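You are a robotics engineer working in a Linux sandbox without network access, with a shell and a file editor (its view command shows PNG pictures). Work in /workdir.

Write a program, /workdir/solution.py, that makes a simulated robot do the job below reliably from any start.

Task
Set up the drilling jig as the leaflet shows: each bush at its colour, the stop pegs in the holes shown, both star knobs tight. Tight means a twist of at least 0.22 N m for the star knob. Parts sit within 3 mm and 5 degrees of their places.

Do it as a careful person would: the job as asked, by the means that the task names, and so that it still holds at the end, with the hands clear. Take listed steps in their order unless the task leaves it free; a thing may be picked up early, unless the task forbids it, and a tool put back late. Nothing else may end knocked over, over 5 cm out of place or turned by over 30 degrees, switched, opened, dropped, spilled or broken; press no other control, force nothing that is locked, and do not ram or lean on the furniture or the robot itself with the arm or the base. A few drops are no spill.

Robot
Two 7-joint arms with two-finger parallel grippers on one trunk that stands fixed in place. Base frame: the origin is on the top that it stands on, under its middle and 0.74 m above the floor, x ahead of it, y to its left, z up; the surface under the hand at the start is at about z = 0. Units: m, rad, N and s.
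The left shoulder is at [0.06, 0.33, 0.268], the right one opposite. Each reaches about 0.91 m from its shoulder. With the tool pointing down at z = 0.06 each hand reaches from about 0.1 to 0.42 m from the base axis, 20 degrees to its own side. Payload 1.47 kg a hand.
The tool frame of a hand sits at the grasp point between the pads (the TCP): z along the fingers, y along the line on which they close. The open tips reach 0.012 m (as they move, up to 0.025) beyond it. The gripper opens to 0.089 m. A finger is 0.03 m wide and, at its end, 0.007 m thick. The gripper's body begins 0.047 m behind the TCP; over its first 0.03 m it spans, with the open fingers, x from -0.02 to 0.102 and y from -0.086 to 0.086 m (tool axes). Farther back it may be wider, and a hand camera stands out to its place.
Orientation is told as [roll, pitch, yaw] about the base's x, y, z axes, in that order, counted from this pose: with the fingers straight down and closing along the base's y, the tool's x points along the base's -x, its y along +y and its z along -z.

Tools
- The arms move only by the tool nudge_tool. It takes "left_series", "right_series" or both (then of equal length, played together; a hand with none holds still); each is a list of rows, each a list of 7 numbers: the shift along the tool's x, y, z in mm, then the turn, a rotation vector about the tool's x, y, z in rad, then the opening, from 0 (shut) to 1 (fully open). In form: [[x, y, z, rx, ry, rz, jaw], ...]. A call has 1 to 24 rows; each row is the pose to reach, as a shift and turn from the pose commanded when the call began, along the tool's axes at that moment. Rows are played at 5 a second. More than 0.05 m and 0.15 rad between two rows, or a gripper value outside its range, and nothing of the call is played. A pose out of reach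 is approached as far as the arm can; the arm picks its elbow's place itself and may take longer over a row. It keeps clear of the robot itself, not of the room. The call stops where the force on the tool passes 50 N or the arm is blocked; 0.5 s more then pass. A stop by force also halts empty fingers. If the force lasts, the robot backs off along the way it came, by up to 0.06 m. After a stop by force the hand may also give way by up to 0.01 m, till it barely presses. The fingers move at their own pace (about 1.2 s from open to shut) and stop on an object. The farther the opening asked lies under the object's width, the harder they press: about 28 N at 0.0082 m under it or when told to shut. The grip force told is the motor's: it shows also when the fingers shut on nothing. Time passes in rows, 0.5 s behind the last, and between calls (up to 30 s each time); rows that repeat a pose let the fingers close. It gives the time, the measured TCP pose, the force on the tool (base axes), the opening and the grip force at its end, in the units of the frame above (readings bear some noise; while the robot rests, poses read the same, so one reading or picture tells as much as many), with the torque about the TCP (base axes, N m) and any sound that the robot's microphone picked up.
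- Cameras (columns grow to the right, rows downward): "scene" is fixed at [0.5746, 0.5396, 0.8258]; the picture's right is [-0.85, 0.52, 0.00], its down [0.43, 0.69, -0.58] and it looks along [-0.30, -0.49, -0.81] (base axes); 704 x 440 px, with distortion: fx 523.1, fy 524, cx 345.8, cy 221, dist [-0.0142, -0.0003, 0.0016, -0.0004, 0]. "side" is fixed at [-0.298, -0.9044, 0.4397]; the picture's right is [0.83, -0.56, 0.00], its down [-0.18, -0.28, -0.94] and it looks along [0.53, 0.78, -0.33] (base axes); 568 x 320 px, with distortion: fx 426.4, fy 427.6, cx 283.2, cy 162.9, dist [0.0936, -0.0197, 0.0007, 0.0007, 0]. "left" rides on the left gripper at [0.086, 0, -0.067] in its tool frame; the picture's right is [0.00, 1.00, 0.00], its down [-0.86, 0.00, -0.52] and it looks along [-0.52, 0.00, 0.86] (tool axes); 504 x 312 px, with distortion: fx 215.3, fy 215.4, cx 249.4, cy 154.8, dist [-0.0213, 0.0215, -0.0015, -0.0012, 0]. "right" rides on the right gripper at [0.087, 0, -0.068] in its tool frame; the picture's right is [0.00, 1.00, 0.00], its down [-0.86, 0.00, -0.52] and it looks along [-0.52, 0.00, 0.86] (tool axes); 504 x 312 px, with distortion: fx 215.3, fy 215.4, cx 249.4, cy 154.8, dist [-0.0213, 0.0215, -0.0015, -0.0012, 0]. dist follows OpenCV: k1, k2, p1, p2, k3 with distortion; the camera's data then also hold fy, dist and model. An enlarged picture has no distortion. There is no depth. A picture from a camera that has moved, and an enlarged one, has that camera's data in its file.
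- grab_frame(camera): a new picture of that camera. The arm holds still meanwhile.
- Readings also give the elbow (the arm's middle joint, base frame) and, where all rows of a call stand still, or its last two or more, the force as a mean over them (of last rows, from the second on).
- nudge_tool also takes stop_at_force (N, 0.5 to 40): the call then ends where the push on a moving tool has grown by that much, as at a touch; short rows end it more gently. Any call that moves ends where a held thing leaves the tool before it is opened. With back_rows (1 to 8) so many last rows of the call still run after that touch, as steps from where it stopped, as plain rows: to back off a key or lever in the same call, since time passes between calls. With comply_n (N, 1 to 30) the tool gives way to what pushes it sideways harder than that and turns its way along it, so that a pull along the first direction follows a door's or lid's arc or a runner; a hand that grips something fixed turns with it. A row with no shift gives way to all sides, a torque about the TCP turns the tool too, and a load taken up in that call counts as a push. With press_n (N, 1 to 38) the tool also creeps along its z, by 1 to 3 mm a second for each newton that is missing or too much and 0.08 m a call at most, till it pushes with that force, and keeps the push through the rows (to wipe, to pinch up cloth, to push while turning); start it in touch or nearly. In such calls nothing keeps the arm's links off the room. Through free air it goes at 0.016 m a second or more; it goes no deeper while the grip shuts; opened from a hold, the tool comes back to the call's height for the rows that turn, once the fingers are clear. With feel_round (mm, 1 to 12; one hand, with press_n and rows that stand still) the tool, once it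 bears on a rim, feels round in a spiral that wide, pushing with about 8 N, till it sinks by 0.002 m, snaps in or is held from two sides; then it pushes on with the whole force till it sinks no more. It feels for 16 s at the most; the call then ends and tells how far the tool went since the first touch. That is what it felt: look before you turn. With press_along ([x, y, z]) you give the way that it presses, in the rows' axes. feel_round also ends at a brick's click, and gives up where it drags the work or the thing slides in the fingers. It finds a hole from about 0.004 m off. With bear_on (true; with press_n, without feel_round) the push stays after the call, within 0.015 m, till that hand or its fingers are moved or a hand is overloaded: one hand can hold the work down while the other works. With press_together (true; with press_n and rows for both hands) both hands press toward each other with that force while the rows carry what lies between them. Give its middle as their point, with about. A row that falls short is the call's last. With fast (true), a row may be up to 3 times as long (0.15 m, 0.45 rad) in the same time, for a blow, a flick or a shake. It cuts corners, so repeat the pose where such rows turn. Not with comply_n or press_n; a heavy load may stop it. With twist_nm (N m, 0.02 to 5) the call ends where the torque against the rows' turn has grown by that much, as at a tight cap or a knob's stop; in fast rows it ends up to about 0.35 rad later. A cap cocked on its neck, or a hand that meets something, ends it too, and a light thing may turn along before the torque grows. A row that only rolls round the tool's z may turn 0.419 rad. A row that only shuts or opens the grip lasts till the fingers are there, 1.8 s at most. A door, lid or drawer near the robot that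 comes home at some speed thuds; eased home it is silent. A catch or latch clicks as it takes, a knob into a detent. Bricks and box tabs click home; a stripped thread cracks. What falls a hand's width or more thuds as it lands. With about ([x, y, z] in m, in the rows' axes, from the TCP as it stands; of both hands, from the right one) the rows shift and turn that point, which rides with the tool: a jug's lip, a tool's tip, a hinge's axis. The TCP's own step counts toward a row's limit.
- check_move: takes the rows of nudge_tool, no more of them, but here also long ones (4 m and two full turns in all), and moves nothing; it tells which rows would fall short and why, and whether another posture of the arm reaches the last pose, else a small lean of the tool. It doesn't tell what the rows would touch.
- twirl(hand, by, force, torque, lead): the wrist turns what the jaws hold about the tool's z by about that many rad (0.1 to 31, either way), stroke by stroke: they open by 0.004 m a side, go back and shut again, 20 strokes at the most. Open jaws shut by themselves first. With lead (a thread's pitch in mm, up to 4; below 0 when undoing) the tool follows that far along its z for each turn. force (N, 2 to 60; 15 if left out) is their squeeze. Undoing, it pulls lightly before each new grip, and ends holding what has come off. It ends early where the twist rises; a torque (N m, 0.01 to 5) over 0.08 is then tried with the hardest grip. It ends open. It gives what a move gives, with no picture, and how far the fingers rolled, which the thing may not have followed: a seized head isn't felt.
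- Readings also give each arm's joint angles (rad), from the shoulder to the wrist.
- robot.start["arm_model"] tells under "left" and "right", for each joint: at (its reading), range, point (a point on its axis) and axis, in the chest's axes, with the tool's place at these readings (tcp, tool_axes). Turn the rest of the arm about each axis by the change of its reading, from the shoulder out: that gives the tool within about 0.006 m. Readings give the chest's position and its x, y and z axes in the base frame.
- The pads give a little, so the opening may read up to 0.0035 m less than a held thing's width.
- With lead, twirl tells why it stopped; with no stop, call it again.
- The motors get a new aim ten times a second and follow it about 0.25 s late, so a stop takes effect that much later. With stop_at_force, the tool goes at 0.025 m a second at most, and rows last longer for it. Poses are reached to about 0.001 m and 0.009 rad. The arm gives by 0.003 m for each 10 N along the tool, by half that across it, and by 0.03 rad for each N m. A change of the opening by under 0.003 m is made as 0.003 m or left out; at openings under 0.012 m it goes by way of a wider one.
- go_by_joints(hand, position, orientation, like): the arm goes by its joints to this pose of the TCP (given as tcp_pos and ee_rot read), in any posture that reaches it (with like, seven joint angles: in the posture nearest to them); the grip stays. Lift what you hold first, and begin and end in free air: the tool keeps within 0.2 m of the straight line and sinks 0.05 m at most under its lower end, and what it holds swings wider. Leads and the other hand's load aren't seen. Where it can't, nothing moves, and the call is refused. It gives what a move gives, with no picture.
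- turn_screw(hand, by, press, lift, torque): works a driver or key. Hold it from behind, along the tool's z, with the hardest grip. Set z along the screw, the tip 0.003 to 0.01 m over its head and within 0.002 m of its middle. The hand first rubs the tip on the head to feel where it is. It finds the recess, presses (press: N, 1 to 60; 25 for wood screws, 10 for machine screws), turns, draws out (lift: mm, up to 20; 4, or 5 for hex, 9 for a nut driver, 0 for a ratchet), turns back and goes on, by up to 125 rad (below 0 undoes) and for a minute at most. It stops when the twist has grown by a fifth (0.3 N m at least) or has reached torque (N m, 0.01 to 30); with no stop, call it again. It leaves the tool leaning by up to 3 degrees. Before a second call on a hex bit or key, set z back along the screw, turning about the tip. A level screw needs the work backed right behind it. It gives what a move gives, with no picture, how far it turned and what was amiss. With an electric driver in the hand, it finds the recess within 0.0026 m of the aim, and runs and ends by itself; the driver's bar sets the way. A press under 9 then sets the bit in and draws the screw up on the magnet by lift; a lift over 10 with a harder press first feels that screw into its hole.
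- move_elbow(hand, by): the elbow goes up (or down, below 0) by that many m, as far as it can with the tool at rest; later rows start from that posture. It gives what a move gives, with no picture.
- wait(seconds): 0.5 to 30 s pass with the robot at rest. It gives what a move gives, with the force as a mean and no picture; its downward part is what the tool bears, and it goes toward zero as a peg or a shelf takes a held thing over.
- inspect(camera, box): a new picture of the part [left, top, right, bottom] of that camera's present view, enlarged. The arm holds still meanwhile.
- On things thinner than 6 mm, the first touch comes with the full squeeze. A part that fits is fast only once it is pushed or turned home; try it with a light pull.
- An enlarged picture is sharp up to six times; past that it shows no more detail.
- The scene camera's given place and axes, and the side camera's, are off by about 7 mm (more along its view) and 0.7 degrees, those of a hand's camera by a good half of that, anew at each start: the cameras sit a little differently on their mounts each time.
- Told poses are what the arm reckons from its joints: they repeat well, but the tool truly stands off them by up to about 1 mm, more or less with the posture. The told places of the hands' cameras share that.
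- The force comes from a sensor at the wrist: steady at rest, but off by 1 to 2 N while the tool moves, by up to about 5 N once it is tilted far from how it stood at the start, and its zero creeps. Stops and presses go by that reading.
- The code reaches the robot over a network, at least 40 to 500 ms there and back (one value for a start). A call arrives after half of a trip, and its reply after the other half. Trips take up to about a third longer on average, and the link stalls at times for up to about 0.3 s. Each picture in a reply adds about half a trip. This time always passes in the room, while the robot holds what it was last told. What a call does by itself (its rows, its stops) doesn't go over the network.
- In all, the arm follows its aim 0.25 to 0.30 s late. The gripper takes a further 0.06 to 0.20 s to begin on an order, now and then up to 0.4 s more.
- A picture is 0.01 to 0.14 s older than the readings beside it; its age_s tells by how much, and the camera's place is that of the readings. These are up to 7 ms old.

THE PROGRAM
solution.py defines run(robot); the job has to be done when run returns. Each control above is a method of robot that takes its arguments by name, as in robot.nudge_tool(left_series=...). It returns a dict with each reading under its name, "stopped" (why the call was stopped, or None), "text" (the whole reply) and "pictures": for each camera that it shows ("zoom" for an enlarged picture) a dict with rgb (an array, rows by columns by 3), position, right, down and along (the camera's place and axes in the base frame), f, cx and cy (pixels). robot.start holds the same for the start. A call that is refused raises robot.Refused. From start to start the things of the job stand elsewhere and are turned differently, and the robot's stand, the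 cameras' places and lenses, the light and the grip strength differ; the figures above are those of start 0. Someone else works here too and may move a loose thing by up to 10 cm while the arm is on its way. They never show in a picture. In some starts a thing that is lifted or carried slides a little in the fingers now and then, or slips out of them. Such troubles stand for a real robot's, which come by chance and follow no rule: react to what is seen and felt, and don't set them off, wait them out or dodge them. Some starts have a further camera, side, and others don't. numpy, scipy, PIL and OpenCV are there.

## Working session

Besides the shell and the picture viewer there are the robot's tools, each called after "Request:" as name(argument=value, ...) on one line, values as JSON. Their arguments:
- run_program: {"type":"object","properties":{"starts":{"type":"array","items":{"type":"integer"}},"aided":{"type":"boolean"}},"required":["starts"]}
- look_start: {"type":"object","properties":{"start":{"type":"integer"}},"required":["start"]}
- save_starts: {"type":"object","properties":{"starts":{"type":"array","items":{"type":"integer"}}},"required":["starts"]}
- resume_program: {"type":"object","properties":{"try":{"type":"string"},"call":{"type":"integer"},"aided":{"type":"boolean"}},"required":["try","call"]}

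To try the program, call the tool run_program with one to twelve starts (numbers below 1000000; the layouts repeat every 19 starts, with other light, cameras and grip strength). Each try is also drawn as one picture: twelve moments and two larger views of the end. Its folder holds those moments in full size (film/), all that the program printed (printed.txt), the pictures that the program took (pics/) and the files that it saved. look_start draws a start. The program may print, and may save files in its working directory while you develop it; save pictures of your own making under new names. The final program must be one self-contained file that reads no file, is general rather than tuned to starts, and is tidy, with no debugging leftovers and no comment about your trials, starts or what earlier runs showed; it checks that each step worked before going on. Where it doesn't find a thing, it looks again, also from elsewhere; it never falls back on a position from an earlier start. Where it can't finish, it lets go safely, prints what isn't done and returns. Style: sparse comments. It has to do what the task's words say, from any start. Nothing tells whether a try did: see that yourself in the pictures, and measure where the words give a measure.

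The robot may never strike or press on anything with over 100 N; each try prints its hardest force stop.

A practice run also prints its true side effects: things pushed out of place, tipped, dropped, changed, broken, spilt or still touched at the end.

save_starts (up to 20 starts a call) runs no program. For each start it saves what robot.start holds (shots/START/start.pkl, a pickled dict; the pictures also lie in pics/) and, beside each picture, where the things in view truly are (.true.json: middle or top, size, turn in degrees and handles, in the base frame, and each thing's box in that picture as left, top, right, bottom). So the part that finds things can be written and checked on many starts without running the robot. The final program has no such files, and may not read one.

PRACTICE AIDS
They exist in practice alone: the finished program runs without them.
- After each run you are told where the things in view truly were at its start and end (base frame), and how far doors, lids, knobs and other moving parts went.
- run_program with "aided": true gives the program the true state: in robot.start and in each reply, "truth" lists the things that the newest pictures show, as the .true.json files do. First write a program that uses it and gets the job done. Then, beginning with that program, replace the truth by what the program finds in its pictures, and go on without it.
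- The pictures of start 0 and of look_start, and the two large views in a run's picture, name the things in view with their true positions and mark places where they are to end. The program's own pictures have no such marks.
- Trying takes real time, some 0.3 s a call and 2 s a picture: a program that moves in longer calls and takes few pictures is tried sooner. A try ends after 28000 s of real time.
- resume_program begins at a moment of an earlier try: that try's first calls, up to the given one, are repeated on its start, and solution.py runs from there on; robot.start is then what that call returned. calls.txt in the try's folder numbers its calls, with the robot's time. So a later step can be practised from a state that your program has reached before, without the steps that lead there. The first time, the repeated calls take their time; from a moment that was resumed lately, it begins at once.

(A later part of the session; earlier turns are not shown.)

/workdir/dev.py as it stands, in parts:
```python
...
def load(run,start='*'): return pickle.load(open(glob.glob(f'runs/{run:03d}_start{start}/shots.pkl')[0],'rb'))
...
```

View /workdir/runs/016_start99/film.png

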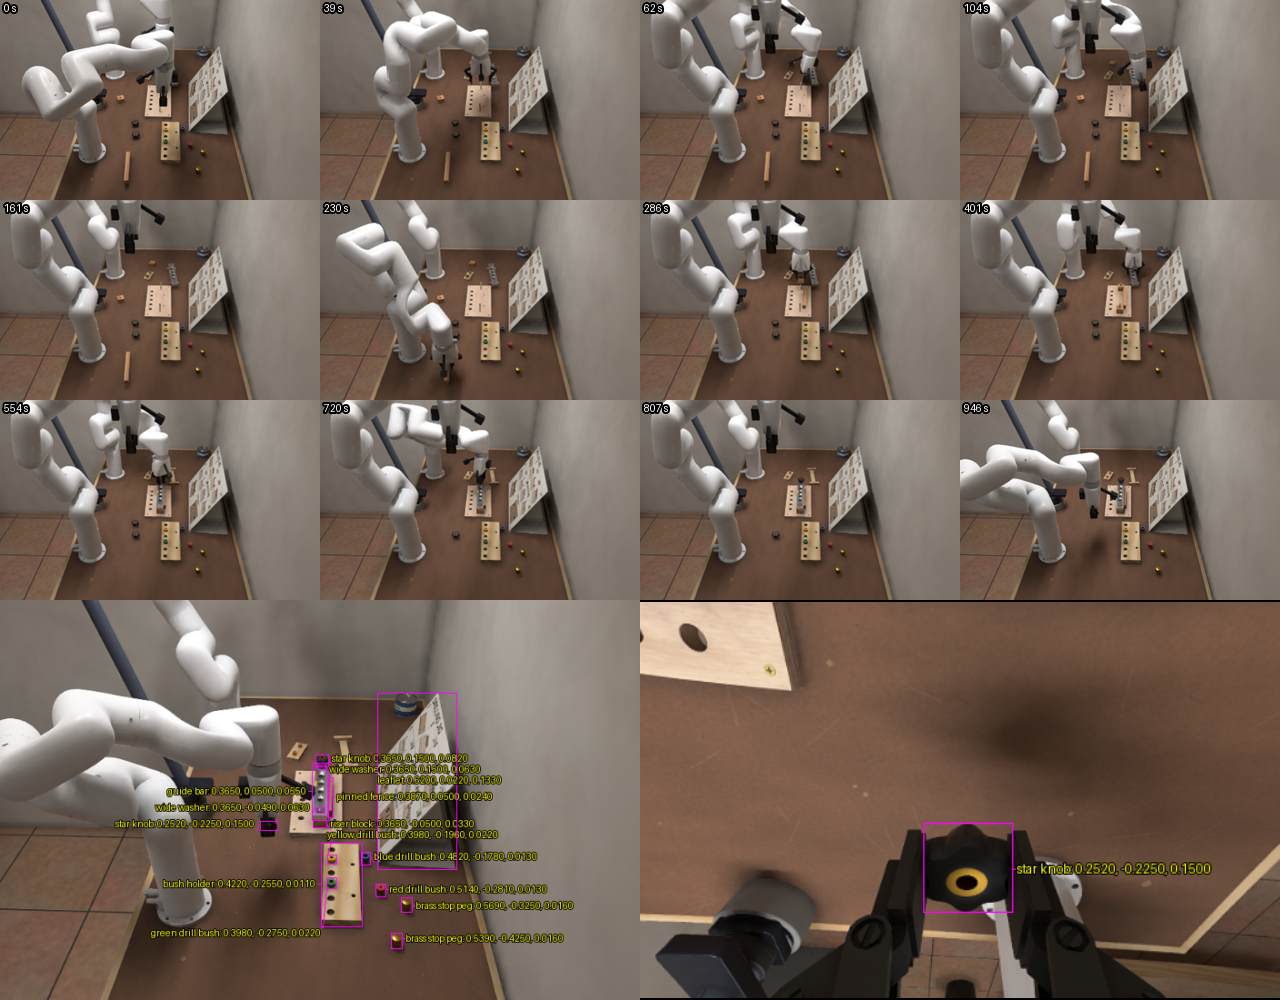

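```bash
cd /workdir && grep -v "      tried" runs/016_start99/log.txt | sed -n '/STEP knob/,$p' | sed -E 's/np.float64\(([^)]*)\)/\1/g; s/, .press_along.: \[[^]]*\]//' | cut -c1-250 | head -120; grep "feel_round" runs/016_start99/log.txt | sed -E 's/.*gap [0-9.]* //' | cut -c1-400; grep "#274 " runs/016_start99/log.txt
```

```text
STEP knob (10, 100, 64.5) 0
plans knob 4 [(0.12, 'l', 0.0, 0.0, 49), (0.13, 'l', 0.0, 0.0, 49), (0.25, 'r', 0.0, 0.0, 49), (0.25, 'r', 0.0, 0.0, 49)]
   #368 l go_by_joints 1.0s t=602.9 0  p [ 240.8 -142.5  150. ] F [-0.9  0.   0.3] gap 54.4 q [ 1.17  0.21  0.04  2.02 -0.01  0.92  0.1 ] 
   #369 l nudge_tool 0.7s t=604.0 2  p [ 241.5 -142.1  104. ] F [-0.4  0.   0.5] gap 54.4 
   #371 l nudge_tool 0.8s t=605.6 2  p [ 241.4 -141.8  103.7] F [-0.7 -0.1  0.4] gap 69.4 
   #372 l picture 94 pick.look_again zoom 2.5
again knob 0.7 [0.785 0.857 0.   ] 0.3
   #373 l nudge_tool 2.0s t=609.5 8 {'stop_at_force': 5} p [ 241.6 -141.5   33.6] F [-0.6 -0.1  0.4] gap 49.6 
   #374 l nudge_tool 1.3s t=611.0 2  p [ 241.6 -141.5   33.7] F [-0.9 -0.1  0.5] gap 34.9 
   #375 l picture 95 pick.note_hold zoom 3.8
hold knob 0.62 [-1.696 -0.429 -0.046] bias [ 0.956 -0.003 -0.589]
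   #376 l nudge_tool 2.0s t=612.9 3 {'stop_at_force': 35} p [ 241.5 -141.3   55.3] F [-0.7  0.  -0.1] gap 34.9 
   #377 l nudge_tool 1.2s t=614.0 2  p [ 241.7 -141.3   95.9] F [-0.7  0.2  0.2] gap 34.9 
   #379 l nudge_tool 1.5s t=615.4 2  p [ 241.7 -141.2  149.8] F [-0.8  0.4  0. ] gap 34.9 
   #380 l go_by_joints 2.9s t=617.9 0  p [365.9 147.9 151.6] F [-0.9  0.1  0.2] gap 34.9 q [ 0.52 -0.27  0.01  2.56  0.01  0.86 -0.52] 
   #382 l picture 96 bring.has_slid zoom 2.7
held knob 0.7 [ 0.917  0.027 -0.559] [0.062 0.993 0.03 ]
   #383 l picture 97 advance.bring zoom 1.6
base 0.97 [ 0.171 -0.446  0.019] 0.07
   #384 l nudge_tool 1.9s t=620.2 1  p [365.8 148.7 146.1] F [-0.9 -0.2  0.1] gap 34.9 
   #385 l nudge_tool 2.2s t=622.4 4 {'stop_at_force': 4} p [365.4 148.2 109. ] F [-0.9 -0.4  0.2] gap 34.9 
   #386 l nudge_tool 1.0s t=623.5 2  p [365.6 148.2 109.3] F [-0.7 -0.3  0.1] gap 34.9 
   #387 l nudge_tool 1.6s t=625.0 8 {'stop_at_force': 3} p [365.8 150.2 105.2] F [-1.2  0.6 -0.8] gap 34.9 stopped in row 4 (left hand): touch [line]
>> probe knob [ 0.028  1.643 -0.9  ] stopped in row 4 (left hand): the force on the tool changed by as much as was asked; the commanded pose now lies on the row's line, as far along as the tool got
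   #388 l nudge_tool 3.2s t=627.3 8 {'twist_nm': 0.3} p [364.9 151.1 105. ] F [-1.9  5.1 -0.5] gap 34.9 
   #389 l nudge_tool 1.7s t=628.5 7 {'stop_at_force': 3} p [364.8 151.1 105. ] F [-1.8  3.4  0.6] gap 34.9 stopped in row 3 (left hand): touch [line]
   #390 l nudge_tool 1.2s t=629.5 1  p [364.9 151.1 105. ] F [-5.8  6.2  3.6] gap 34.9 
   #391 l nudge_tool 1.6s t=631.4 2  p [364.9 151.1 105. ] F [-1.1 -0.1  0.4] gap 46.7 
   #392 l nudge_tool 1.6s t=634.5 12  p [365.5 148.8 104.5] F [-0.7  0.4  0.4] gap 46.7 
   #393 l nudge_tool 1.4s t=636.2 2  p [364.5 150.3 104.3] F [-3.4  4.1  2.2] gap 34.6 
   #394 l nudge_tool 1.7s t=637.7 4 {'twist_nm': 0.3} p [364.6 151.  104.3] F [-4.2  5.2  2.5] gap 34.6 
   #395 l nudge_tool 1.2s t=639.4 2  p [364.6 151.1 104.3] F [-0.8 -0.3  0.2] gap 46.4 
   #396 l nudge_tool 2.1s t=643.1 12  p [365.8 149.2 104.2] F [-1.4  0.6  0.1] gap 46.7 left hand out of reach, approached as far as the arm can: row 12 (row 12: the arm would meet the robot's body; short by 0.0 m and 0.314 rad)
   #397 l nudge_tool 1.2s t=644.8 2  p [365.5 150.1 104.6] F [-1.6  4.3  1.1] gap 38.7 
   #398 l nudge_tool 1.5s t=646.3 4 {'twist_nm': 0.3} p [365.4 150.1 104.5] F [-1.3  4.   0.8] gap 38.7 
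   #399 l nudge_tool 1.1s t=648.0 2  p [365.4 150.1 104.5] F [-1.   0.2  0.2] gap 47.7 
   #400 l nudge_tool 0.9s t=649.2 12  p [365.2 148.6 104.2] F [-0.9  0.2  0.4] gap 47.7 left hand out of reach, approached as far as the arm can: row 2 (row 2: the arm would meet the robot's body; short by 0.0 m and 0.105 rad)
   #401 l nudge_tool 1.3s t=650.9 2  p [364.9 149.9 104.5] F [-4.7  3.4  2.5] gap 38.7 
   #402 l nudge_tool 1.4s t=652.4 4 {'twist_nm': 0.3} p [364.9 150.3 104.3] F [-4.7  3.7  2.1] gap 38.7 
   #403 l nudge_tool 1.3s t=654.3 2  p [364.9 150.3 104.3] F [-0.7  0.1  0.1] gap 47.7 
   #404 l nudge_tool 0.7s t=655.4 12  p [365.8 149.2 104.1] F [-0.7  0.2  0.2] gap 47.7 left hand out of reach, approached as far as the arm can: row 2 (row 2: the arm would meet the robot's body; short by 0.0 m and 0.105 rad)
   #405 l nudge_tool 1.2s t=656.9 2  p [365.7 150.3 104.3] F [-1.   4.6  0.8] gap 37.1 
   #406 l nudge_tool 1.7s t=658.4 4 {'twist_nm': 0.3} p [365.6 150.2 104.2] F [-1.5  4.3  1. ] gap 37.1 
   #407 l nudge_tool 1.2s t=660.1 2  p [365.6 150.2 104.1] F [-0.9  0.2  0.1] gap 46.7 
   #408 l nudge_tool 0.7s t=661.2 12  p [365.2 148.9 104.2] F [-0.9  0.2  0.2] gap 46.7 left hand out of reach, approached as far as the arm can: row 2 (row 2: the arm would meet the robot's body; short by 0.0 m and 0.105 rad)
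   #409 l nudge_tool 1.1s t=662.7 2  p [365.1 150.2 104.5] F [-1.7  2.6  1.1] gap 40.0 
   #410 l nudge_tool 1.6s t=664.3 4 {'twist_nm': 0.3} p [365.  150.4 104.3] F [-1.5  4.6  0.8] gap 39.7 
   #411 l nudge_tool 1.2s t=666.0 2  p [365.  150.4 104.3] F [-0.5  0.   0. ] gap 46.4 
   #412 l nudge_tool 0.7s t=667.1 12  p [365.6 149.4 104. ] F [-1.  -0.3  0.4] gap 46.4 left hand out of reach, approached as far as the arm can: row 2 (row 2: the arm would meet the robot's body; short by 0.0 m and 0.105 rad)
   #413 l nudge_tool 1.6s t=668.8 2  p [365.  150.2 104.2] F [-1.8  2.8  1.2] gap 34.9 
   #414 l nudge_tool 2.0s t=670.3 4 {'twist_nm': 0.3} p [365.  150.6 104.1] F [-4.1  4.5  2. ] gap 34.9 
   #415 l nudge_tool 1.7s t=672.3 2  p [364.9 150.6 104. ] F [-0.8 -0.1  0.2] gap 46.7 
   #416 l nudge_tool 0.7s t=673.4 12  p [365.6 148.9 103.6] F [-1.   0.3  0.3] gap 46.7 left hand out of reach, approached as far as the arm can: row 2 (row 2: the arm would meet the robot's body; short by 0.0 m and 0.105 rad)
   #417 l nudge_tool 1.3s t=674.9 2  p [365.4 150.2 104.1] F [-1.6  3.9  0.9] gap 39.7 
   #418 l nudge_tool 1.7s t=676.4 4 {'twist_nm': 0.3} p [365.3 150.3 104. ] F [-1.9  3.7  0.5] gap 39.7 
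   #419 l nudge_tool 1.1s t=677.9 2  p [365.4 148.7 103.8] F [-0.9  0.   0.2] gap 46.4 
   #420 l nudge_tool 0.7s t=679.0 12  p [365.8 148.8 104. ] F [-0.9  0.   0.4] gap 46.4 left hand out of reach, approached as far as the arm can: row 2 (row 2: the arm would meet the robot's body; short by 0.0 m and 0.105 rad)
   #421 l nudge_tool 1.2s t=680.5 2  p [365.4 150.  103.6] F [-1.2  2.6  0.8] gap 37.1 
   #422 l nudge_tool 1.8s t=682.0 4 {'twist_nm': 0.3} p [365.3 150.3 103.5] F [-0.9  4.3  1.1] gap 37.1 
   #423 l nudge_tool 1.5s t=683.9 2  p [365.2 150.3 103.4] F [-0.8 -0.1  0.1] gap 46.7 
   #424 l nudge_tool 1.1s t=685.1 12  p [365.1 148.4 103.8] F [-0.8  0.1 -0.4] gap 46.7 left hand out of reach, approached as far as the arm can: row 2 (row 2: the arm would meet the robot's body; short by 0.0 m and 0.105 rad)
   #425 l nudge_tool 1.4s t=686.6 2  p [365.4 150.1 104.5] F [-2.5  4.3  3.2] gap 39.0 
   #426 l nudge_tool 1.7s t=688.1 4 {'twist_nm': 0.3} p [365.3 150.2 104.3] F [-2.8  3.3  3.6] gap 38.7 
   #427 l nudge_tool 1.5s t=690.1 2  p [365.3 150.2 104.2] F [-1.1 -0.3  0.1] gap 46.7 
   #428 l nudge_tool 0.6s t=691.2 12  p [365.2 148.5 103.6] F [-1.3 -0.1  0. ] gap 46.7 left hand out of reach, approached as far as the arm can: row 2 (row 2: the arm would meet the robot's body; short by 0.0 m and 0.122 rad)
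   #429 l nudge_tool 1.4s t=692.9 2  p [365.5 150.1 104.3] F [-1.9  2.6  1.2] gap 38.4 
   #430 l nudge_tool 1.7s t=694.4 4 {'twist_nm': 0.3} p [365.6 150.1 104.1] F [-2.9  4.   3.6] gap 38.4 
   #431 l nudge_tool 1.5s t=696.4 2  p [365.5 150.1 104.1] F [-1.  -0.1  0.4] gap 47.4 
   #432 l nudge_tool 0.8s t=697.5 12  p [365.3 148.8 104.1] F [-0.9  0.   0.1] gap 47.4 left hand out of reach, approached as far as the arm can: row 2 (row 2: the arm would meet the robot's body; short by 0.0 m and 0.07 rad)
   #433 l nudge_tool 1.5s t=699.2 2  p [365.2 150.1 104.1] F [-1.6  3.4  1.5] gap 36.8 
   #434 l nudge_tool 2.0s t=700.7 4 {'twist_nm': 0.3} p [365.1 150.3 103.8] F [-1.2  3.7  0.9] gap 36.8 
   #435 l nudge_tool 1.5s t=702.5 2  p [365.  150.3 103.8] F [-1.1  0.   0.6] gap 46.7 
   #436 l nudge_tool 0.8s t=703.7 12  p [365.9 148.4 103.3] F [-1.   0.   0.6] gap 46.7 left hand out of reach, approached as far as the arm can: row 2 (row 2: the arm would meet the robot's body; short by 0.0 m and 0.105 rad)
   #437 l nudge_tool 1.3s t=705.2 2  p [365.9 150.3 103.9] F [-1.8  2.7  1.6] gap 40.0 
   #438 l nudge_tool 1.8s t=706.8 4 {'twist_nm': 0.3} p [365.9 150.2 103.7] F [-2.   1.6  0.8] gap 39.7 
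   #439 l nudge_tool 0.9s t=708.1 2  p [365.5 148.7 103.3] F [-0.8  0.   0.5] gap 46.4 
   #440 l nudge_tool 0.7s t=709.2 12  p [366.5 148.6 104. ] F [-1.2  0.1 -0.1] gap 46.7 left hand out of reach, approached as far as the arm can: row 2 (row 2: the arm would meet the robot's body; short by 0.0 m and 0.105 rad)
   #441 l nudge_tool 1.5s t=710.9 2  p [365.1 150.  103.8] F [-1.4  2.9  0.9] gap 34.9 
   #442 l nudge_tool 1.8s t=712.4 4 {'twist_nm': 0.3} p [365.  150.2 103.7] F [-3.3  3.4  1.8] gap 34.9 
   #443 l nudge_tool 1.2s t=714.1 2  p [365.  150.3 103.7] F [-0.9 -0.3  0.2] gap 46.7 
   #444 l nudge_tool 0.6s t=715.2 12  p [365.9 149.1 103.4] F [-0.9 -0.2  0.3] gap 46.7 left hand out of reach, approached as far as the arm can: row 2 (row 2: the arm would meet the robot's body; short by 0.0 m and 0.105 rad)
   #445 l nudge_tool 1.4s t=716.9 2  p [365.8 150.2 103.5] F [-1.2  4.2  1.2] gap 39.7 
   #446 l nudge_tool 1.6s t=718.4 4 {'twist_nm': 0.3} p [365.6 150.1 103.4] F [-1.4  4.   1. ] gap 39.7 
   #447 l nudge_tool 1.2s t=720.1 2  p [365.6 150.1 103.4] F [-0.6 -0.1  0.5] gap 46.4 
   #448 l nudge_tool 0.9s t=721.2 12  p [365.5 148.7 103.3] F [-0.7 -0.2  0.5] gap 46.4 left hand out of reach, approached as far as the arm can: row 2 (row 2: the arm would meet the robot's body; short by 0.0 m and 0.105 rad)
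   #449 l nudge_tool 1.3s t=723.0 2  p [365.3 150.1 103.4] F [-0.7  2.8  0.9] gap 37.1 
   #450 l nudge_tool 1.6s t=724.5 4 {'twist_nm': 0.3} p [365.3 150.3 103.2] F [-1.3  5.   0.8] gap 37.1 
   #451 l nudge_tool 1.3s t=726.4 2  p [365.3 150.4 103.1] F [-0.7 -0.1  0.3] gap 46.7 
   #452 l nudge_tool 0.6s t=727.5 12  p [365.6 148.6 102.7] F [-0.9 -0.2 -0.1] gap 46.7 left hand out of reach, approached as far as the arm can: row 2 (row 2: the arm would meet the robot's body; short by 0.0 m and 0.105 rad)
   #453 l nudge_tool 1.1s t=729.0 2  p [365.3 150.2 103.1] F [-1.4  3.6  1.8] gap 38.7 
TROUBLE the knob did not become tight
   #454 l wait 1.3s t=730.4 0 {'seconds': 0.7} p [365.3 150.2 103.1] F [-1.8  3.6  1.9] gap 38.7 
   #455 l nudge_tool 0.9s t=731.3 1  p [365.3 150.2 103.1] F [-0.7 -0.2  0.2] gap 38.7 
   #456 l nudge_tool 1.4s t=732.6 8 {'stop_at_force': 35} p [365.3 150.2 103.1] F [ 10.1  -2.9 -24.6] gap 38.7 left hand out of reach, approached as far as the arm can: row 2 (row 2: the arm would meet the robot's body; short by 0.009 m and 0.0 rad)
   #457 r wait 1.2s t=733.9 0 {'seconds': 0.7} p [ 280.1 -329.5  559.7] F [-0.5 -0.2 -0.7] gap 48.0 
STEP knob (10, 100, 64.5) 1
   #459 l nudge_tool 0.9s t=735.1 1  p [367.9 151.1  97.1] F [-6.9  4.2 27.9] gap 34.6 
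   #460 l go_by_joints 1.9s t=736.9 0  p [361.5 150.5 108.5] F [-1.7  0.9  0. ] gap 34.9 q [-0.89 -0.99  1.36  2.52  1.02  1.22  2.74] stopped (left hand): the force on the tool passed its limit at 68 N (the readings are from after the stop) [=meas]
TROUBLE the left arm was stopped on its way: stopped (left hand): the force on the tool passed its limit at 68 N (the readings are from after the stop); the commanded pose is now the measured one
   #461 l wait 1.4s t=738.2 0 {'seconds': 0.7} p [361.5 150.5 108.5] F [-1.1  1.4  0.3] gap 34.9 
   #462 l nudge_tool 1.0s t=739.1 1  p [361.5 150.5 108.5] F [-0.7  1.4  0.5] gap 34.9 
   #463 l nudge_tool 1.6s t=740.6 8 {'stop_at_force': 35} p [360.8 151.  111. ] F [-5.   2.   6.9] gap 34.9 stopped in row 3 (left hand): touch [line]
   #464 r wait 1.7s t=742.1 0 {'seconds': 0.7} p [ 279.9 -329.6  559.7] F [-0.5 -0.4 -0.7] gap 48.0 
STEP knob (10, 100, 64.5) 2
   #466 l nudge_tool 1.5s t=743.7 1  p [358.  151.  119.9] F [-0.7 -0.3  3.7] gap 0.0 stopped in row 1 (left hand): the force on the tool passed its limit at 54 N (the readings are from after the stop) [=meas]
TROUBLE the left arm was stopped on its way: stopped in row 1 (left hand): the force on the tool passed its limit at 54 N (the readings are from after the stop); the commanded pose is now the measured one
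   #467 l wait 1.2s t=745.1 0 {'seconds': 0.7} p [358.  151.1 119.9] F [-0.9 -0.2  4. ] gap 0.0 
   #468 l nudge_tool 0.8s t=746.0 1  p [358.  151.1 119.9] F [-0.7 -0.3  4. ] gap 0.0 
   #469 l nudge_tool 2.4s t=749.7 8 {'stop_at_force': 35} p [358.4 151.3 193.8] F [-1.  -0.1  0.2] gap 0.0 
   #470 r wait 0.8s t=751.1 0 {'seconds': 0.7} p [ 280.  -329.6  559.7] F [-0.6 -0.3 -0.7] gap 48.0 
STEP knob (10, 100, 64.5) 3
   #471 l go_by_joints 2.9s t=755.9 0  p [332.7 185.6 263.9] F [ 0.  -0.2  0.9] gap 0.0 q [ 0.35 -0.89  0.    2.75  0.27  0.97 -0.72] 
   #472 l picture 98 glance.overview zoom 1.0
candidates knob []
   #473 l go_by_joints 2.5s t=760.4 0  p [337.4 112.1 264.3] F [-0.2  0.9 -0.2] gap 0.0 q [ 0.95 -0.32 -0.04  2.27 -0.39  1.37  2.08] 
   #474 l picture 99 glance.overview zoom 1.0
candidates knob []
   #475 l go_by_joints 2.2s t=764.0 0  p [170.3 181.8 267.5] F [-0.1 -0.3  0.8] gap 0.0 q [ 0.94 -1.34 -0.01  2.82 -0.01  1.46  0.01] 
   #476 l picture 100 glance.overview zoom 1.0
   #477 l go_by_joints 1.0s t=766.0 0  p [413.4 204.9 264. ] F [ 0.5 -0.1  0.7] gap 0.0 q [ 0.34 -0.65  0.    2.64  0.    0.74 -0.  ] 
the right tool went since the first touch: [-0.0009, -0.0008, -0.0111] | stopped in row 4 (right hand): sank [=meas]
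the left tool went since the first touch: [0.0004, 0.0007, -0.0533] | stopped in row 4 (left hand): sank [=meas]
the left tool went since the first touch: [-0.0004, 0.0003, -0.0006]
the left tool went since the first touch: [-0.0002, -0.0027, -0.0023]
the left tool went since the first touch: [-0.0018, 0.0021, -0.0086] | stopped in row 4 (left hand): sank [=meas]
the left tool went since the first touch: [-0.0002, 0.0034, -0.0095] | stopped in row 4 (left hand): sank [=meas]
   #274 l nudge_tool 2.4s t=469.2 2  p [365.3  46.7  70.8] F [-0.4  0.   0.1] gap 44.5 left hand out of reach, approached as far as the arm can: row 1 (row 1: the arm can't take that pose from this posture; short by 0.0 m and 0.052 rad)
```

```bash
cd /workdir && grep -n -i -B2 -A22 "def screw\|def tighten\|stroke" exp/e6.py | sed -n 1,70p; python3 - <<'E'
import pickle,numpy as np
s=pickle.load(open('/workdir/shots/4/start.pkl','rb'))
for side in ('left','right'):
    m=s['arm_model'][side]; print(np.round(m['range'],2).tolist(), np.round(m['axis'][6],2), np.round(m['tool_axes'],2).tolist())
E
```

```text
91-    if thing.kind == 'knob':
92-        z0 = arm.T[2, 3]; first = True
93:        for stroke in range(13):
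94-            by = 2 * np.pi / 3 if first else 4 * np.pi / 3
95-            r = arm.call('nudge_tool', **{arm.side + '_series': [[0, 0, 1.25 * by * (i + 1) / 12 / 2 / np.pi, 0, 0, by * (i + 1) / 12, 0] for i in range(12)]}, twist_nm=0.3)
96:            log('>> stroke', stroke, arm.T[:3, 3] * 1e3, arm.force, arm.state[arm.side + '_ft_torque'], arm.q, r['stopped'])
97-            if r['stopped']: break
98-            arm.aim = arm.T; arm.set_gap(0.047); first = False
99-            arm.call('nudge_tool', **{arm.side + '_series': [[0, 0, 0, 0, 0, -4 * np.pi / 3 * (i + 1) / 11, arm.opening / FULL_GAP] for i in range(11)]})
100-            arm.aim = arm.T; arm.set_gap(0.0)
101-        arm.aim = arm.T; state('tight', arm, goal)
102-    elif st:
103-        arm.nudge([arm.aim] * 4, press_n=8, feel_round=4); state('felt', arm, goal)
104-    else:
105-        arm.follow([shifted(at, Z * 0.003)], step=0.005, stop_at_force=5); arm.follow([shifted(at, -Z * 0.002)], step=0.001, stop_at_force=4); state('slid', arm, goal)
106-    let_go(arm, goal)
107-    arm.follow([shifted(arm.aim, Z * 0.08)], step=0.02); state('left', arm, goal)
108-    if thing.kind == 'bar':
109-        thing.T = fit([arm.look(corners_of(thing))], thing.shape, thing.T, (2, 2, 0.5, 0, 0, 1), 3 * MM)[0]
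110-
111-def bush_trials(room, H, arm, thing, goal, bar, variants):
112-    for variant in variants:
113-        g = bring(room, H, arm, pick(room, H, arm, thing, goal), bar)
114-        at = g @ inv(arm.grasp)
115-        arm.follow([shifted(at, Z * 0.016)]); state(f'== {thing.kind} variant {variant} above', arm, g)
116-        st = arm.follow([shifted(at, -Z * 0.001)], step=0.001, stop_at_force=3); state('probe', arm, g)
117-        if variant == 1:
118-            G = arm.aim @ arm.grasp
[[-3.05, 3.05], [-2.02, 2.06], [-3.05, 3.05], [-0.05, 3.16], [-3.05, 3.05], [-1.66, 3.11], [-3.05, 3.05]] [-0. -0.  1.] [[-1.0, 0.0, -0.0], [0.0, 1.0, 0.0], [0.0, 0.0, -1.0]]
[[-3.05, 3.05], [-2.02, 2.06], [-3.05, 3.05], [-0.05, 3.16], [-3.05, 3.05], [-1.66, 3.11], [-3.05, 3.05]] [ 0.  0. -1.] [[-1.0, -0.0, -0.0], [-0.0, 1.0, 0.0], [0.0, 0.0, -1.0]]
```

```bash
cd /workdir && grep -v "      tried" runs/016_start97/log.txt | sed -n '/STOCK/,$p' | sed -E 's/np.float64\(([^)]*)\)/\1/g; s/, .press_along.: \[[^]]*\]//' | cut -c1-250 | grep -v "nudge_tool\|picture" | head -80; tail -2 runs/016_start9*/log.txt
```

```text
STOCK [(-42, 80), (-42, -40)] []
CMP ok  holder 0.9 [0.886 0.296 0.   ] 0 0
CMP ok  bar 0.92 [1.292 0.604 0.   ] 0 0
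CMP ok  washer 0.98 [ 0.85  -0.067  0.25 ] 0 0
CMP ok  washer 0.99 [-0.242  0.284  0.25 ] 0 0
CMP ok  fence 0.89 [ 1.078 -0.01   0.005] 0 1
CMP ok  riser 0.77 [0.408 0.207 0.   ] 0 0
CMP ok  riser 0.96 [0.511 0.224 0.   ] 0 0
CMP ok  knob 0.81 [-0.074 -0.044 -0.5  ] 0 0
CMP ok  knob 0.74 [ 0.157  0.258 -0.5  ] 0 0
CMP ok  red 0.86 [ 0.338 -0.038 -0.25 ] 0 0
CMP ok  yellow 0.87 [ 0.416 -0.317  0.25 ] 0 0
CMP ok  green 0.9 [0.104 0.709 0.25 ] 0 0
CMP ok  blue 0.85 [0.244 0.1   0.25 ] 0 0
CMP ok  peg 0.69 [0.629 0.069 0.   ] 0 0
CMP ok  peg 0.72 [ 0.536 -0.403  0.   ] 0 0
CMP leaflet [([0.611, -0.133, 0.133], -90.0)]
STEP fence (32, 0, 5) 0
plans fence 14 [(0.92, 'r', 0.4, 0.0, 32), (0.95, 'r', 0.4, 0.0, 32), (0.96, 'r', 0.56, 0.0, 32), (0.96, 'r', 0.81, 0.0, 32)]
   #118 r go_by_joints 2.2s t=221.8 0  p [ 480.  -334.3  168.1] F [0.  0.4 0. ] gap 88.8 q [-0.01 -0.09  0.01  2.32 -0.02  0.91  1.48] 
again fence 0.9 [-0.448 -0.14   0.979] 1.1
hold fence 0.83 [0.159 1.192 0.112] bias [-0.348 -0.117  1.057]
   #129 r go_by_joints 3.5s t=240.8 0  p [ 386.2 -150.5  150. ] F [ 0.2  0.3 -0.2] gap 18.0 q [ 0.44 -0.23  0.06  2.52  0.03  0.83 -1.09] 
held fence 0.83 [-0.146  0.078  0.241] [-0.183 -0.861  0.044]
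base 0.98 [-0.026  0.096  0.022] -0.06
>> probe fence [ 0.439 -0.054 -3.991] stopped in row 8 (right hand): the force on the tool changed by as much as was asked; the commanded pose now lies on the row's line, as far along as the tool got
>> in fence [ 0.139  0.346 -0.891] -0.8
base 0.99 [-0.152  0.377  0.008] -0.06
>> seen fence 0.91 0.59 [-0.174  0.102  0.499] 0.6 -0.1
STEP riser (10, 100, 18.0) 0
plans riser 7 [(0.14, 'l', 0.0, 0.0, 50), (0.15, 'l', 0.0, 0.0, 50), (0.26, 'r', 0.25, 0.0, 50), (0.36, 'l', 0.25, 0.0, 50)]
   #146 r go_by_joints 1.4s t=281.6 0  p [ 279.6 -329.7  559.9] F [-0.2  0.3  0.1] gap 48.0 q [ 0.   -0.51 -0.    1.48  0.    2.17  0.  ] 
   !! refused go_by_joints go_by_joints was refused: it found no way there; nothing moved
   #147 l go_by_joints 1.2s t=284.5 0  p [ 146.3 -136.1  219.4] F [ 0.8  0.5 -0.6] gap 88.8 q [ 1.22  0.03  0.17  2.04 -0.01  1.08  1.03] 
again riser 0.61 [ 0.328 -0.033  0.   ] 0.1
hold riser 0.63 [-0.968  0.496 -0.334] bias [-0.597  0.065  0.355]
   #159 l go_by_joints 3.3s t=301.9 0  p [366.6 -49.8 152. ] F [ 0.3  0.4 -0.4] gap 36.0 q [ 0.8   0.13  0.09  2.12  0.    0.87 -0.69] 
held riser 0.63 [ 0.506 -0.162 -0.188] [0.111 1.348 0.255]
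base 0.97 [ 0.04   0.034 -0.046] 0.06
>> probe riser [-0.092  0.134 -1.039] stopped in row 6 (left hand): the force on the tool changed by as much as was asked; the commanded pose now lies on the row's line, as far along as the tool got
>> in riser [-0.392 -0.566  0.261] 0.3
base 0.97 [ 0.013  0.089 -0.095] 0.06
>> seen riser 0.86 0.43 [-0.294  0.04   0.202] 1.3 0.3
STEP riser (10, -100, 18.0) 0
plans riser 11 [(0.23, 'r', 0.0, 0.0, 50), (0.27, 'r', 0.0, 0.0, 50), (0.47, 'r', 0.25, 0.0, 50), (0.52, 'r', 0.25, 0.0, 50)]
   #178 l go_by_joints 2.0s t=331.0 0  p [279.  329.9 560.7] F [ 0.5  0.5 -0.1] gap 66.3 q [ 0.   -0.51  0.    1.48 -0.    2.17  0.  ] 
   #179 r go_by_joints 2.0s t=334.5 0  p [142.4 214.1 339.9] F [0.2 0.3 0.4] gap 48.0 q [ 1.38  0.26  0.05  1.39 -0.01  1.49 -0.06] 
   #183 r go_by_joints 1.4s t=340.6 0  p [141.3 214.  339.4] F [-0.1  0.2  0.4] gap 48.0 q [ 1.46  0.26 -0.04  1.4   0.02  1.48  1.49] 
   #187 r go_by_joints 1.3s t=346.8 0  p [141.1 207.1 339.9] F [0.5 0.5 0.2] gap 48.0 q [ 1.36  0.24  0.07  1.43 -0.02  1.48 -0.06] 
   #191 r go_by_joints 1.4s t=352.3 0  p [134.3 214.5 340. ] F [-0.2  0.3  0.5] gap 48.0 q [ 1.44  0.26 -0.01  1.4   0.    1.49  1.51] 
   #195 r go_by_joints 1.3s t=358.2 0  p [142.1 221.6 339.8] F [0.1 0.4 0.5] gap 48.0 q [ 1.39  0.29  0.05  1.35 -0.02  1.5  -0.06] 
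   #199 r go_by_joints 1.4s t=363.4 0  p [148.  213.6 340.1] F [0.  0.2 0.4] gap 48.0 q [ 1.4   0.26  0.01  1.39 -0.    1.49  1.49] 
   #203 r go_by_joints 1.4s t=369.2 0  p [141.7 213.9 340.1] F [0.3 0.6 0.5] gap 48.0 q [ 1.38  0.26  0.05  1.39 -0.01  1.49 -0.06] 
   #207 r go_by_joints 1.5s t=374.7 0  p [141.4 214.  339.9] F [-0.3  0.4  0.3] gap 48.0 q [ 1.46  0.26 -0.04  1.39  0.01  1.49  1.49] 
   !! refused go_by_joints go_by_joints was refused: it found no way there; nothing moved
   #211 r go_by_joints 1.3s t=380.9 0  p [141.  209.8 339.8] F [0.1 0.4 0. ] gap 48.0 q [ 1.42  0.1   0.    1.64  0.01  1.25 -0.08] 
TROUBLE no grip on the riser block can be reached
   #213 l wait 0.8s t=383.6 0 {'seconds': 0.7} p [279.5 329.9 559.9] F [0.7 1.  0. ] gap 66.3 
   #214 r wait 0.8s t=385.1 0 {'seconds': 0.7} p [141.4 209.4 296.7] F [0.2 0.7 0.3] gap 48.0 
STEP riser (10, -100, 18.0) 1
   #215 r go_by_joints 1.7s t=387.9 0  p [ 279.7 -330.   560.1] F [0.1 0.5 0.1] gap 48.0 q [ 0.01 -0.51 -0.    1.48 -0.    2.16  0.  ] 
   #216 l go_by_joints 2.2s t=391.9 0  p [208.6 258.5 254.9] F [0.5 0.8 0.3] gap 66.3 q [-0.   -0.76 -0.    2.6   0.29  1.76 -2.57] 
candidates riser [(0.67, [141.0, 212.0, 15.0])]
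FOUND riser 0.97 [141.312 214.     15.   ] tilt 0 yaw -5
plans riser 11 [(0.23, 'r', 0.0, 0.0, 50), (0.27, 'r', 0.0, 0.0, 50), (0.47, 'r', 0.25, 0.0, 50), (0.52, 'r', 0.25, 0.0, 50)]
   #221 l go_by_joints 3.0s t=399.7 0  p [280.1 330.  560.2] F [ 0.6  0.5 -0.6] gap 66.3 q [-0.   -0.5   0.    1.48  0.    2.17  0.  ] 
   #222 r go_by_joints 2.0s t=403.1 0  p [142.2 213.9 340.5] F [-0.2  0.1 -0.1] gap 48.0 q [ 1.38  0.26  0.05  1.39 -0.01  1.49 -0.06] 
   #226 r go_by_joints 1.3s t=409.1 0  p [141.1 214.  339.8] F [-0.1  0.5  0.1] gap 48.0 q [ 1.46  0.26 -0.04  1.4   0.01  1.48  1.5 ] 
   #230 r go_by_joints 1.4s t=415.0 0  p [141.  206.9 340.1] F [0.2 0.7 0.3] gap 48.0 q [ 1.36  0.23  0.07  1.43 -0.02  1.48 -0.06] 
   #234 r go_by_joints 1.2s t=420.4 0  p [134.2 214.7 340.3] F [-0.3  0.2  0.4] gap 48.0 q [ 1.44  0.26 -0.01  1.39  0.    1.49  1.52] 
   #238 r go_by_joints 1.2s t=426.1 0  p [141.9 220.9 340.9] F [-0.2  0.2  0.1] gap 48.0 q [ 1.38  0.29  0.06  1.35 -0.01  1.5  -0.06] 
   #242 r go_by_joints 1.2s t=431.2 0  p [148.3 214.1 340.5] F [-0.1  0.6  0.2] gap 48.0 q [ 1.46  0.26 -0.06  1.39  0.02  1.49  1.48] 
   #246 r go_by_joints 1.2s t=437.2 0  p [141.2 214.3 340.6] F [0.1 0.  0.3] gap 48.0 q [ 1.36  0.26  0.08  1.39 -0.02  1.49 -0.06] 
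   #250 r go_by_joints 1.2s t=442.6 0  p [141.5 213.9 340.2] F [-0.1  0.3  0.3] gap 48.0 q [ 1.44  0.26 -0.02  1.39  0.01  1.49  1.5 ] 
   !! refused go_by_joints go_by_joints was refused: it found no way there; nothing moved
   #254 r go_by_joints 1.2s t=448.9 0  p [140.6 210.1 340.2] F [-0.2  0.5  0.1] gap 48.0 q [ 1.37  0.1   0.05  1.64  0.    1.25 -0.07] 
TROUBLE no grip on the riser block can be reached
   #256 l wait 0.6s t=451.6 0 {'seconds': 0.7} p [279.8 330.  560.1] F [ 0.3  0.6 -0.6] gap 66.3 
   #257 r wait 0.6s t=453.1 0 {'seconds': 0.7} p [141.  209.5 297.8] F [-0.1  0.3  0.5] gap 48.0 
STEP riser (10, -100, 18.0) 2tail: option used in invalid context -- 2
```

```bash
cd /workdir && grep -v "      tried" runs/016_start97/log.txt | sed -n '/#14[56] /,/#148 /p;/#178 /,/#213 /p' | sed -E 's/np.float64\(([^)]*)\)/\1/g; s/, .press_along.: \[[^]]*\]//' | cut -c1-330 | head -50; tail -n2 runs/016_start99/log.txt runs/016_start97/log.txt; cat runs/016_start97/calls.txt | sed -n 145,150p | cut -c1-400
```

```text
   #145 r picture 52 settle.height_over_seat zoom 1.4
base 0.99 [-0.152  0.377  0.008] -0.06
>> seen fence 0.91 0.59 [-0.174  0.102  0.499] 0.6 -0.1
STEP riser (10, 100, 18.0) 0
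plans riser 7 [(0.14, 'l', 0.0, 0.0, 50), (0.15, 'l', 0.0, 0.0, 50), (0.26, 'r', 0.25, 0.0, 50), (0.36, 'l', 0.25, 0.0, 50)]
   #146 r go_by_joints 1.4s t=281.6 0  p [ 279.6 -329.7  559.9] F [-0.2  0.3  0.1] gap 48.0 q [ 0.   -0.51 -0.    1.48  0.    2.17  0.  ] 
   !! refused go_by_joints go_by_joints was refused: it found no way there; nothing moved
   #147 l go_by_joints 1.2s t=284.5 0  p [ 146.3 -136.1  219.4] F [ 0.8  0.5 -0.6] gap 88.8 q [ 1.22  0.03  0.17  2.04 -0.01  1.08  1.03] 
   #148 l nudge_tool 0.8s t=285.9 3  p [ 146.3 -136.3  104. ] F [0.3 0.2 0.1] gap 88.8 
   #178 l go_by_joints 2.0s t=331.0 0  p [279.  329.9 560.7] F [ 0.5  0.5 -0.1] gap 66.3 q [ 0.   -0.51  0.    1.48 -0.    2.17  0.  ] 
   #179 r go_by_joints 2.0s t=334.5 0  p [142.4 214.1 339.9] F [0.2 0.3 0.4] gap 48.0 q [ 1.38  0.26  0.05  1.39 -0.01  1.49 -0.06] 
   #180 r nudge_tool 1.0s t=336.4 6  p [141.7 214.3 301.9] F [-0.1  0.3  0. ] gap 48.0 right hand out of reach, approached as far as the arm can: row 2 (row 2: the arm would meet the other arm; short by 0.04 m and 0.0 rad)
   #182 r nudge_tool 0.6s t=337.9 1  p [141.5 214.  339.8] F [0.  0.2 0.4] gap 48.0 
   #183 r go_by_joints 1.4s t=340.6 0  p [141.3 214.  339.4] F [-0.1  0.2  0.4] gap 48.0 q [ 1.46  0.26 -0.04  1.4   0.02  1.48  1.49] 
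   #184 r nudge_tool 0.8s t=342.0 6  p [141.9 214.  244.8] F [0.  0.  0.2] gap 48.0 right hand out of reach, approached as far as the arm can: row 3 (row 3: the arm would meet the other arm; short by 0.022 m and 0.0 rad)
   #186 r nudge_tool 0.7s t=344.0 3  p [141.1 214.3 340.4] F [0.1 0.1 0.1] gap 48.0 
   #187 r go_by_joints 1.3s t=346.8 0  p [141.1 207.1 339.9] F [0.5 0.5 0.2] gap 48.0 q [ 1.36  0.24  0.07  1.43 -0.02  1.48 -0.06] 
   #188 r nudge_tool 0.9s t=348.1 6  p [140.9 207.1 300.2] F [-0.1  0.4 -0.1] gap 48.0 right hand out of reach, approached as far as the arm can: row 2 (row 2: the arm would meet the other arm; short by 0.039 m and 0.0 rad)
   #190 r nudge_tool 0.5s t=349.5 1  p [140.9 207.2 340.1] F [ 0.   0.6 -0.5] gap 48.0 
   #191 r go_by_joints 1.4s t=352.3 0  p [134.3 214.5 340. ] F [-0.2  0.3  0.5] gap 48.0 q [ 1.44  0.26 -0.01  1.4   0.    1.49  1.51] 
   #192 r nudge_tool 0.8s t=353.7 6  p [134.6 214.6 258.5] F [0.1 0.3 0.5] gap 48.0 right hand out of reach, approached as far as the arm can: row 3 (row 3: the arm would meet the other arm; short by 0.037 m and 0.0 rad)
   #194 r nudge_tool 0.9s t=355.5 2  p [134.3 214.3 340.9] F [0.2 0.2 0.7] gap 48.0 
   #195 r go_by_joints 1.3s t=358.2 0  p [142.1 221.6 339.8] F [0.1 0.4 0.5] gap 48.0 q [ 1.39  0.29  0.05  1.35 -0.02  1.5  -0.06] 
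   #196 r nudge_tool 0.5s t=359.2 6  p [141.5 220.8 332. ] F [0.3 0.4 0. ] gap 48.0 right hand out of reach, approached as far as the arm can: row 1 (row 1: the arm would meet the other arm; short by 0.031 m and 0.0 rad)
   #198 r nudge_tool 0.5s t=360.6 1  p [141.6 220.7 338.8] F [0.  0.3 0. ] gap 48.0 
   #199 r go_by_joints 1.4s t=363.4 0  p [148.  213.6 340.1] F [0.  0.2 0.4] gap 48.0 q [ 1.4   0.26  0.01  1.39 -0.    1.49  1.49] 
   #200 r nudge_tool 0.7s t=364.7 6  p [148.8 213.7 229.2] F [0.  0.5 0.7] gap 48.0 right hand out of reach, approached as far as the arm can: row 3 (row 3: the arm would meet the other arm; short by 0.006 m and 0.0 rad)
   #202 r nudge_tool 0.6s t=366.5 3  p [148.2 213.2 339.2] F [-0.2  0.3 -0.1] gap 48.0 
   #203 r go_by_joints 1.4s t=369.2 0  p [141.7 213.9 340.1] F [0.3 0.6 0.5] gap 48.0 q [ 1.38  0.26  0.05  1.39 -0.01  1.49 -0.06] 
   #204 r nudge_tool 0.7s t=370.4 6  p [141.6 214.  302.9] F [-0.2  0.5  0.2] gap 48.0 right hand out of reach, approached as far as the arm can: row 2 (row 2: the arm would meet the other arm; short by 0.039 m and 0.0 rad)
   #206 r nudge_tool 0.6s t=371.9 1  p [141.6 213.7 340.3] F [0.  0.5 0.3] gap 48.0 
   #207 r go_by_joints 1.5s t=374.7 0  p [141.4 214.  339.9] F [-0.3  0.4  0.3] gap 48.0 q [ 1.46  0.26 -0.04  1.39  0.01  1.49  1.49] 
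   #208 r nudge_tool 0.9s t=376.1 6  p [141.4 213.9 243.2] F [0.3 0.1 0. ] gap 48.0 right hand out of reach, approached as far as the arm can: row 3 (row 3: the arm would meet the other arm; short by 0.018 m and 0.0 rad)
   !! refused go_by_joints go_by_joints was refused: it found no way there; nothing moved
   #210 r nudge_tool 0.7s t=378.2 3  p [140.6 213.9 340.1] F [ 0.2  0.  -0.2] gap 48.0 
   #211 r go_by_joints 1.3s t=380.9 0  p [141.  209.8 339.8] F [0.1 0.4 0. ] gap 48.0 q [ 1.42  0.1   0.    1.64  0.01  1.25 -0.08] 
   #212 r nudge_tool 0.7s t=382.1 6  p [141.6 209.4 296.2] F [0.2 0.7 0.2] gap 48.0 right hand out of reach, approached as far as the arm can: row 2 (row 2: the arm would meet the other arm; short by 0.036 m and 0.0 rad)
TROUBLE no grip on the riser block can be reached
   #213 l wait 0.8s t=383.6 0 {'seconds': 0.7} p [279.5 329.9 559.9] F [0.7 1.  0. ] gap 66.3 
==> runs/016_start99/log.txt <==
STOPPED there is no place to set the star knob down
real time 996.971685886383 cpu 189.690479656

==> runs/016_start97/log.txt <==
   #682 r go_by_joints 1.4s t=1125.5 0  p [ 279.5 -330.   560.6] F [-0.5  0.3  0.2] gap 48.0 q [-0.   -0.5   0.    1.48  0.    2.17  0.  ] 
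real time 732.2534520626068 cpu 77.436244139
145 278.5 s inspect
146 281.6 s go_by_joints
147 284.5 s go_by_joints
148 285.9 s nudge_tool
149 286.2 s check_move
150 287.8 s nudge_tool
```

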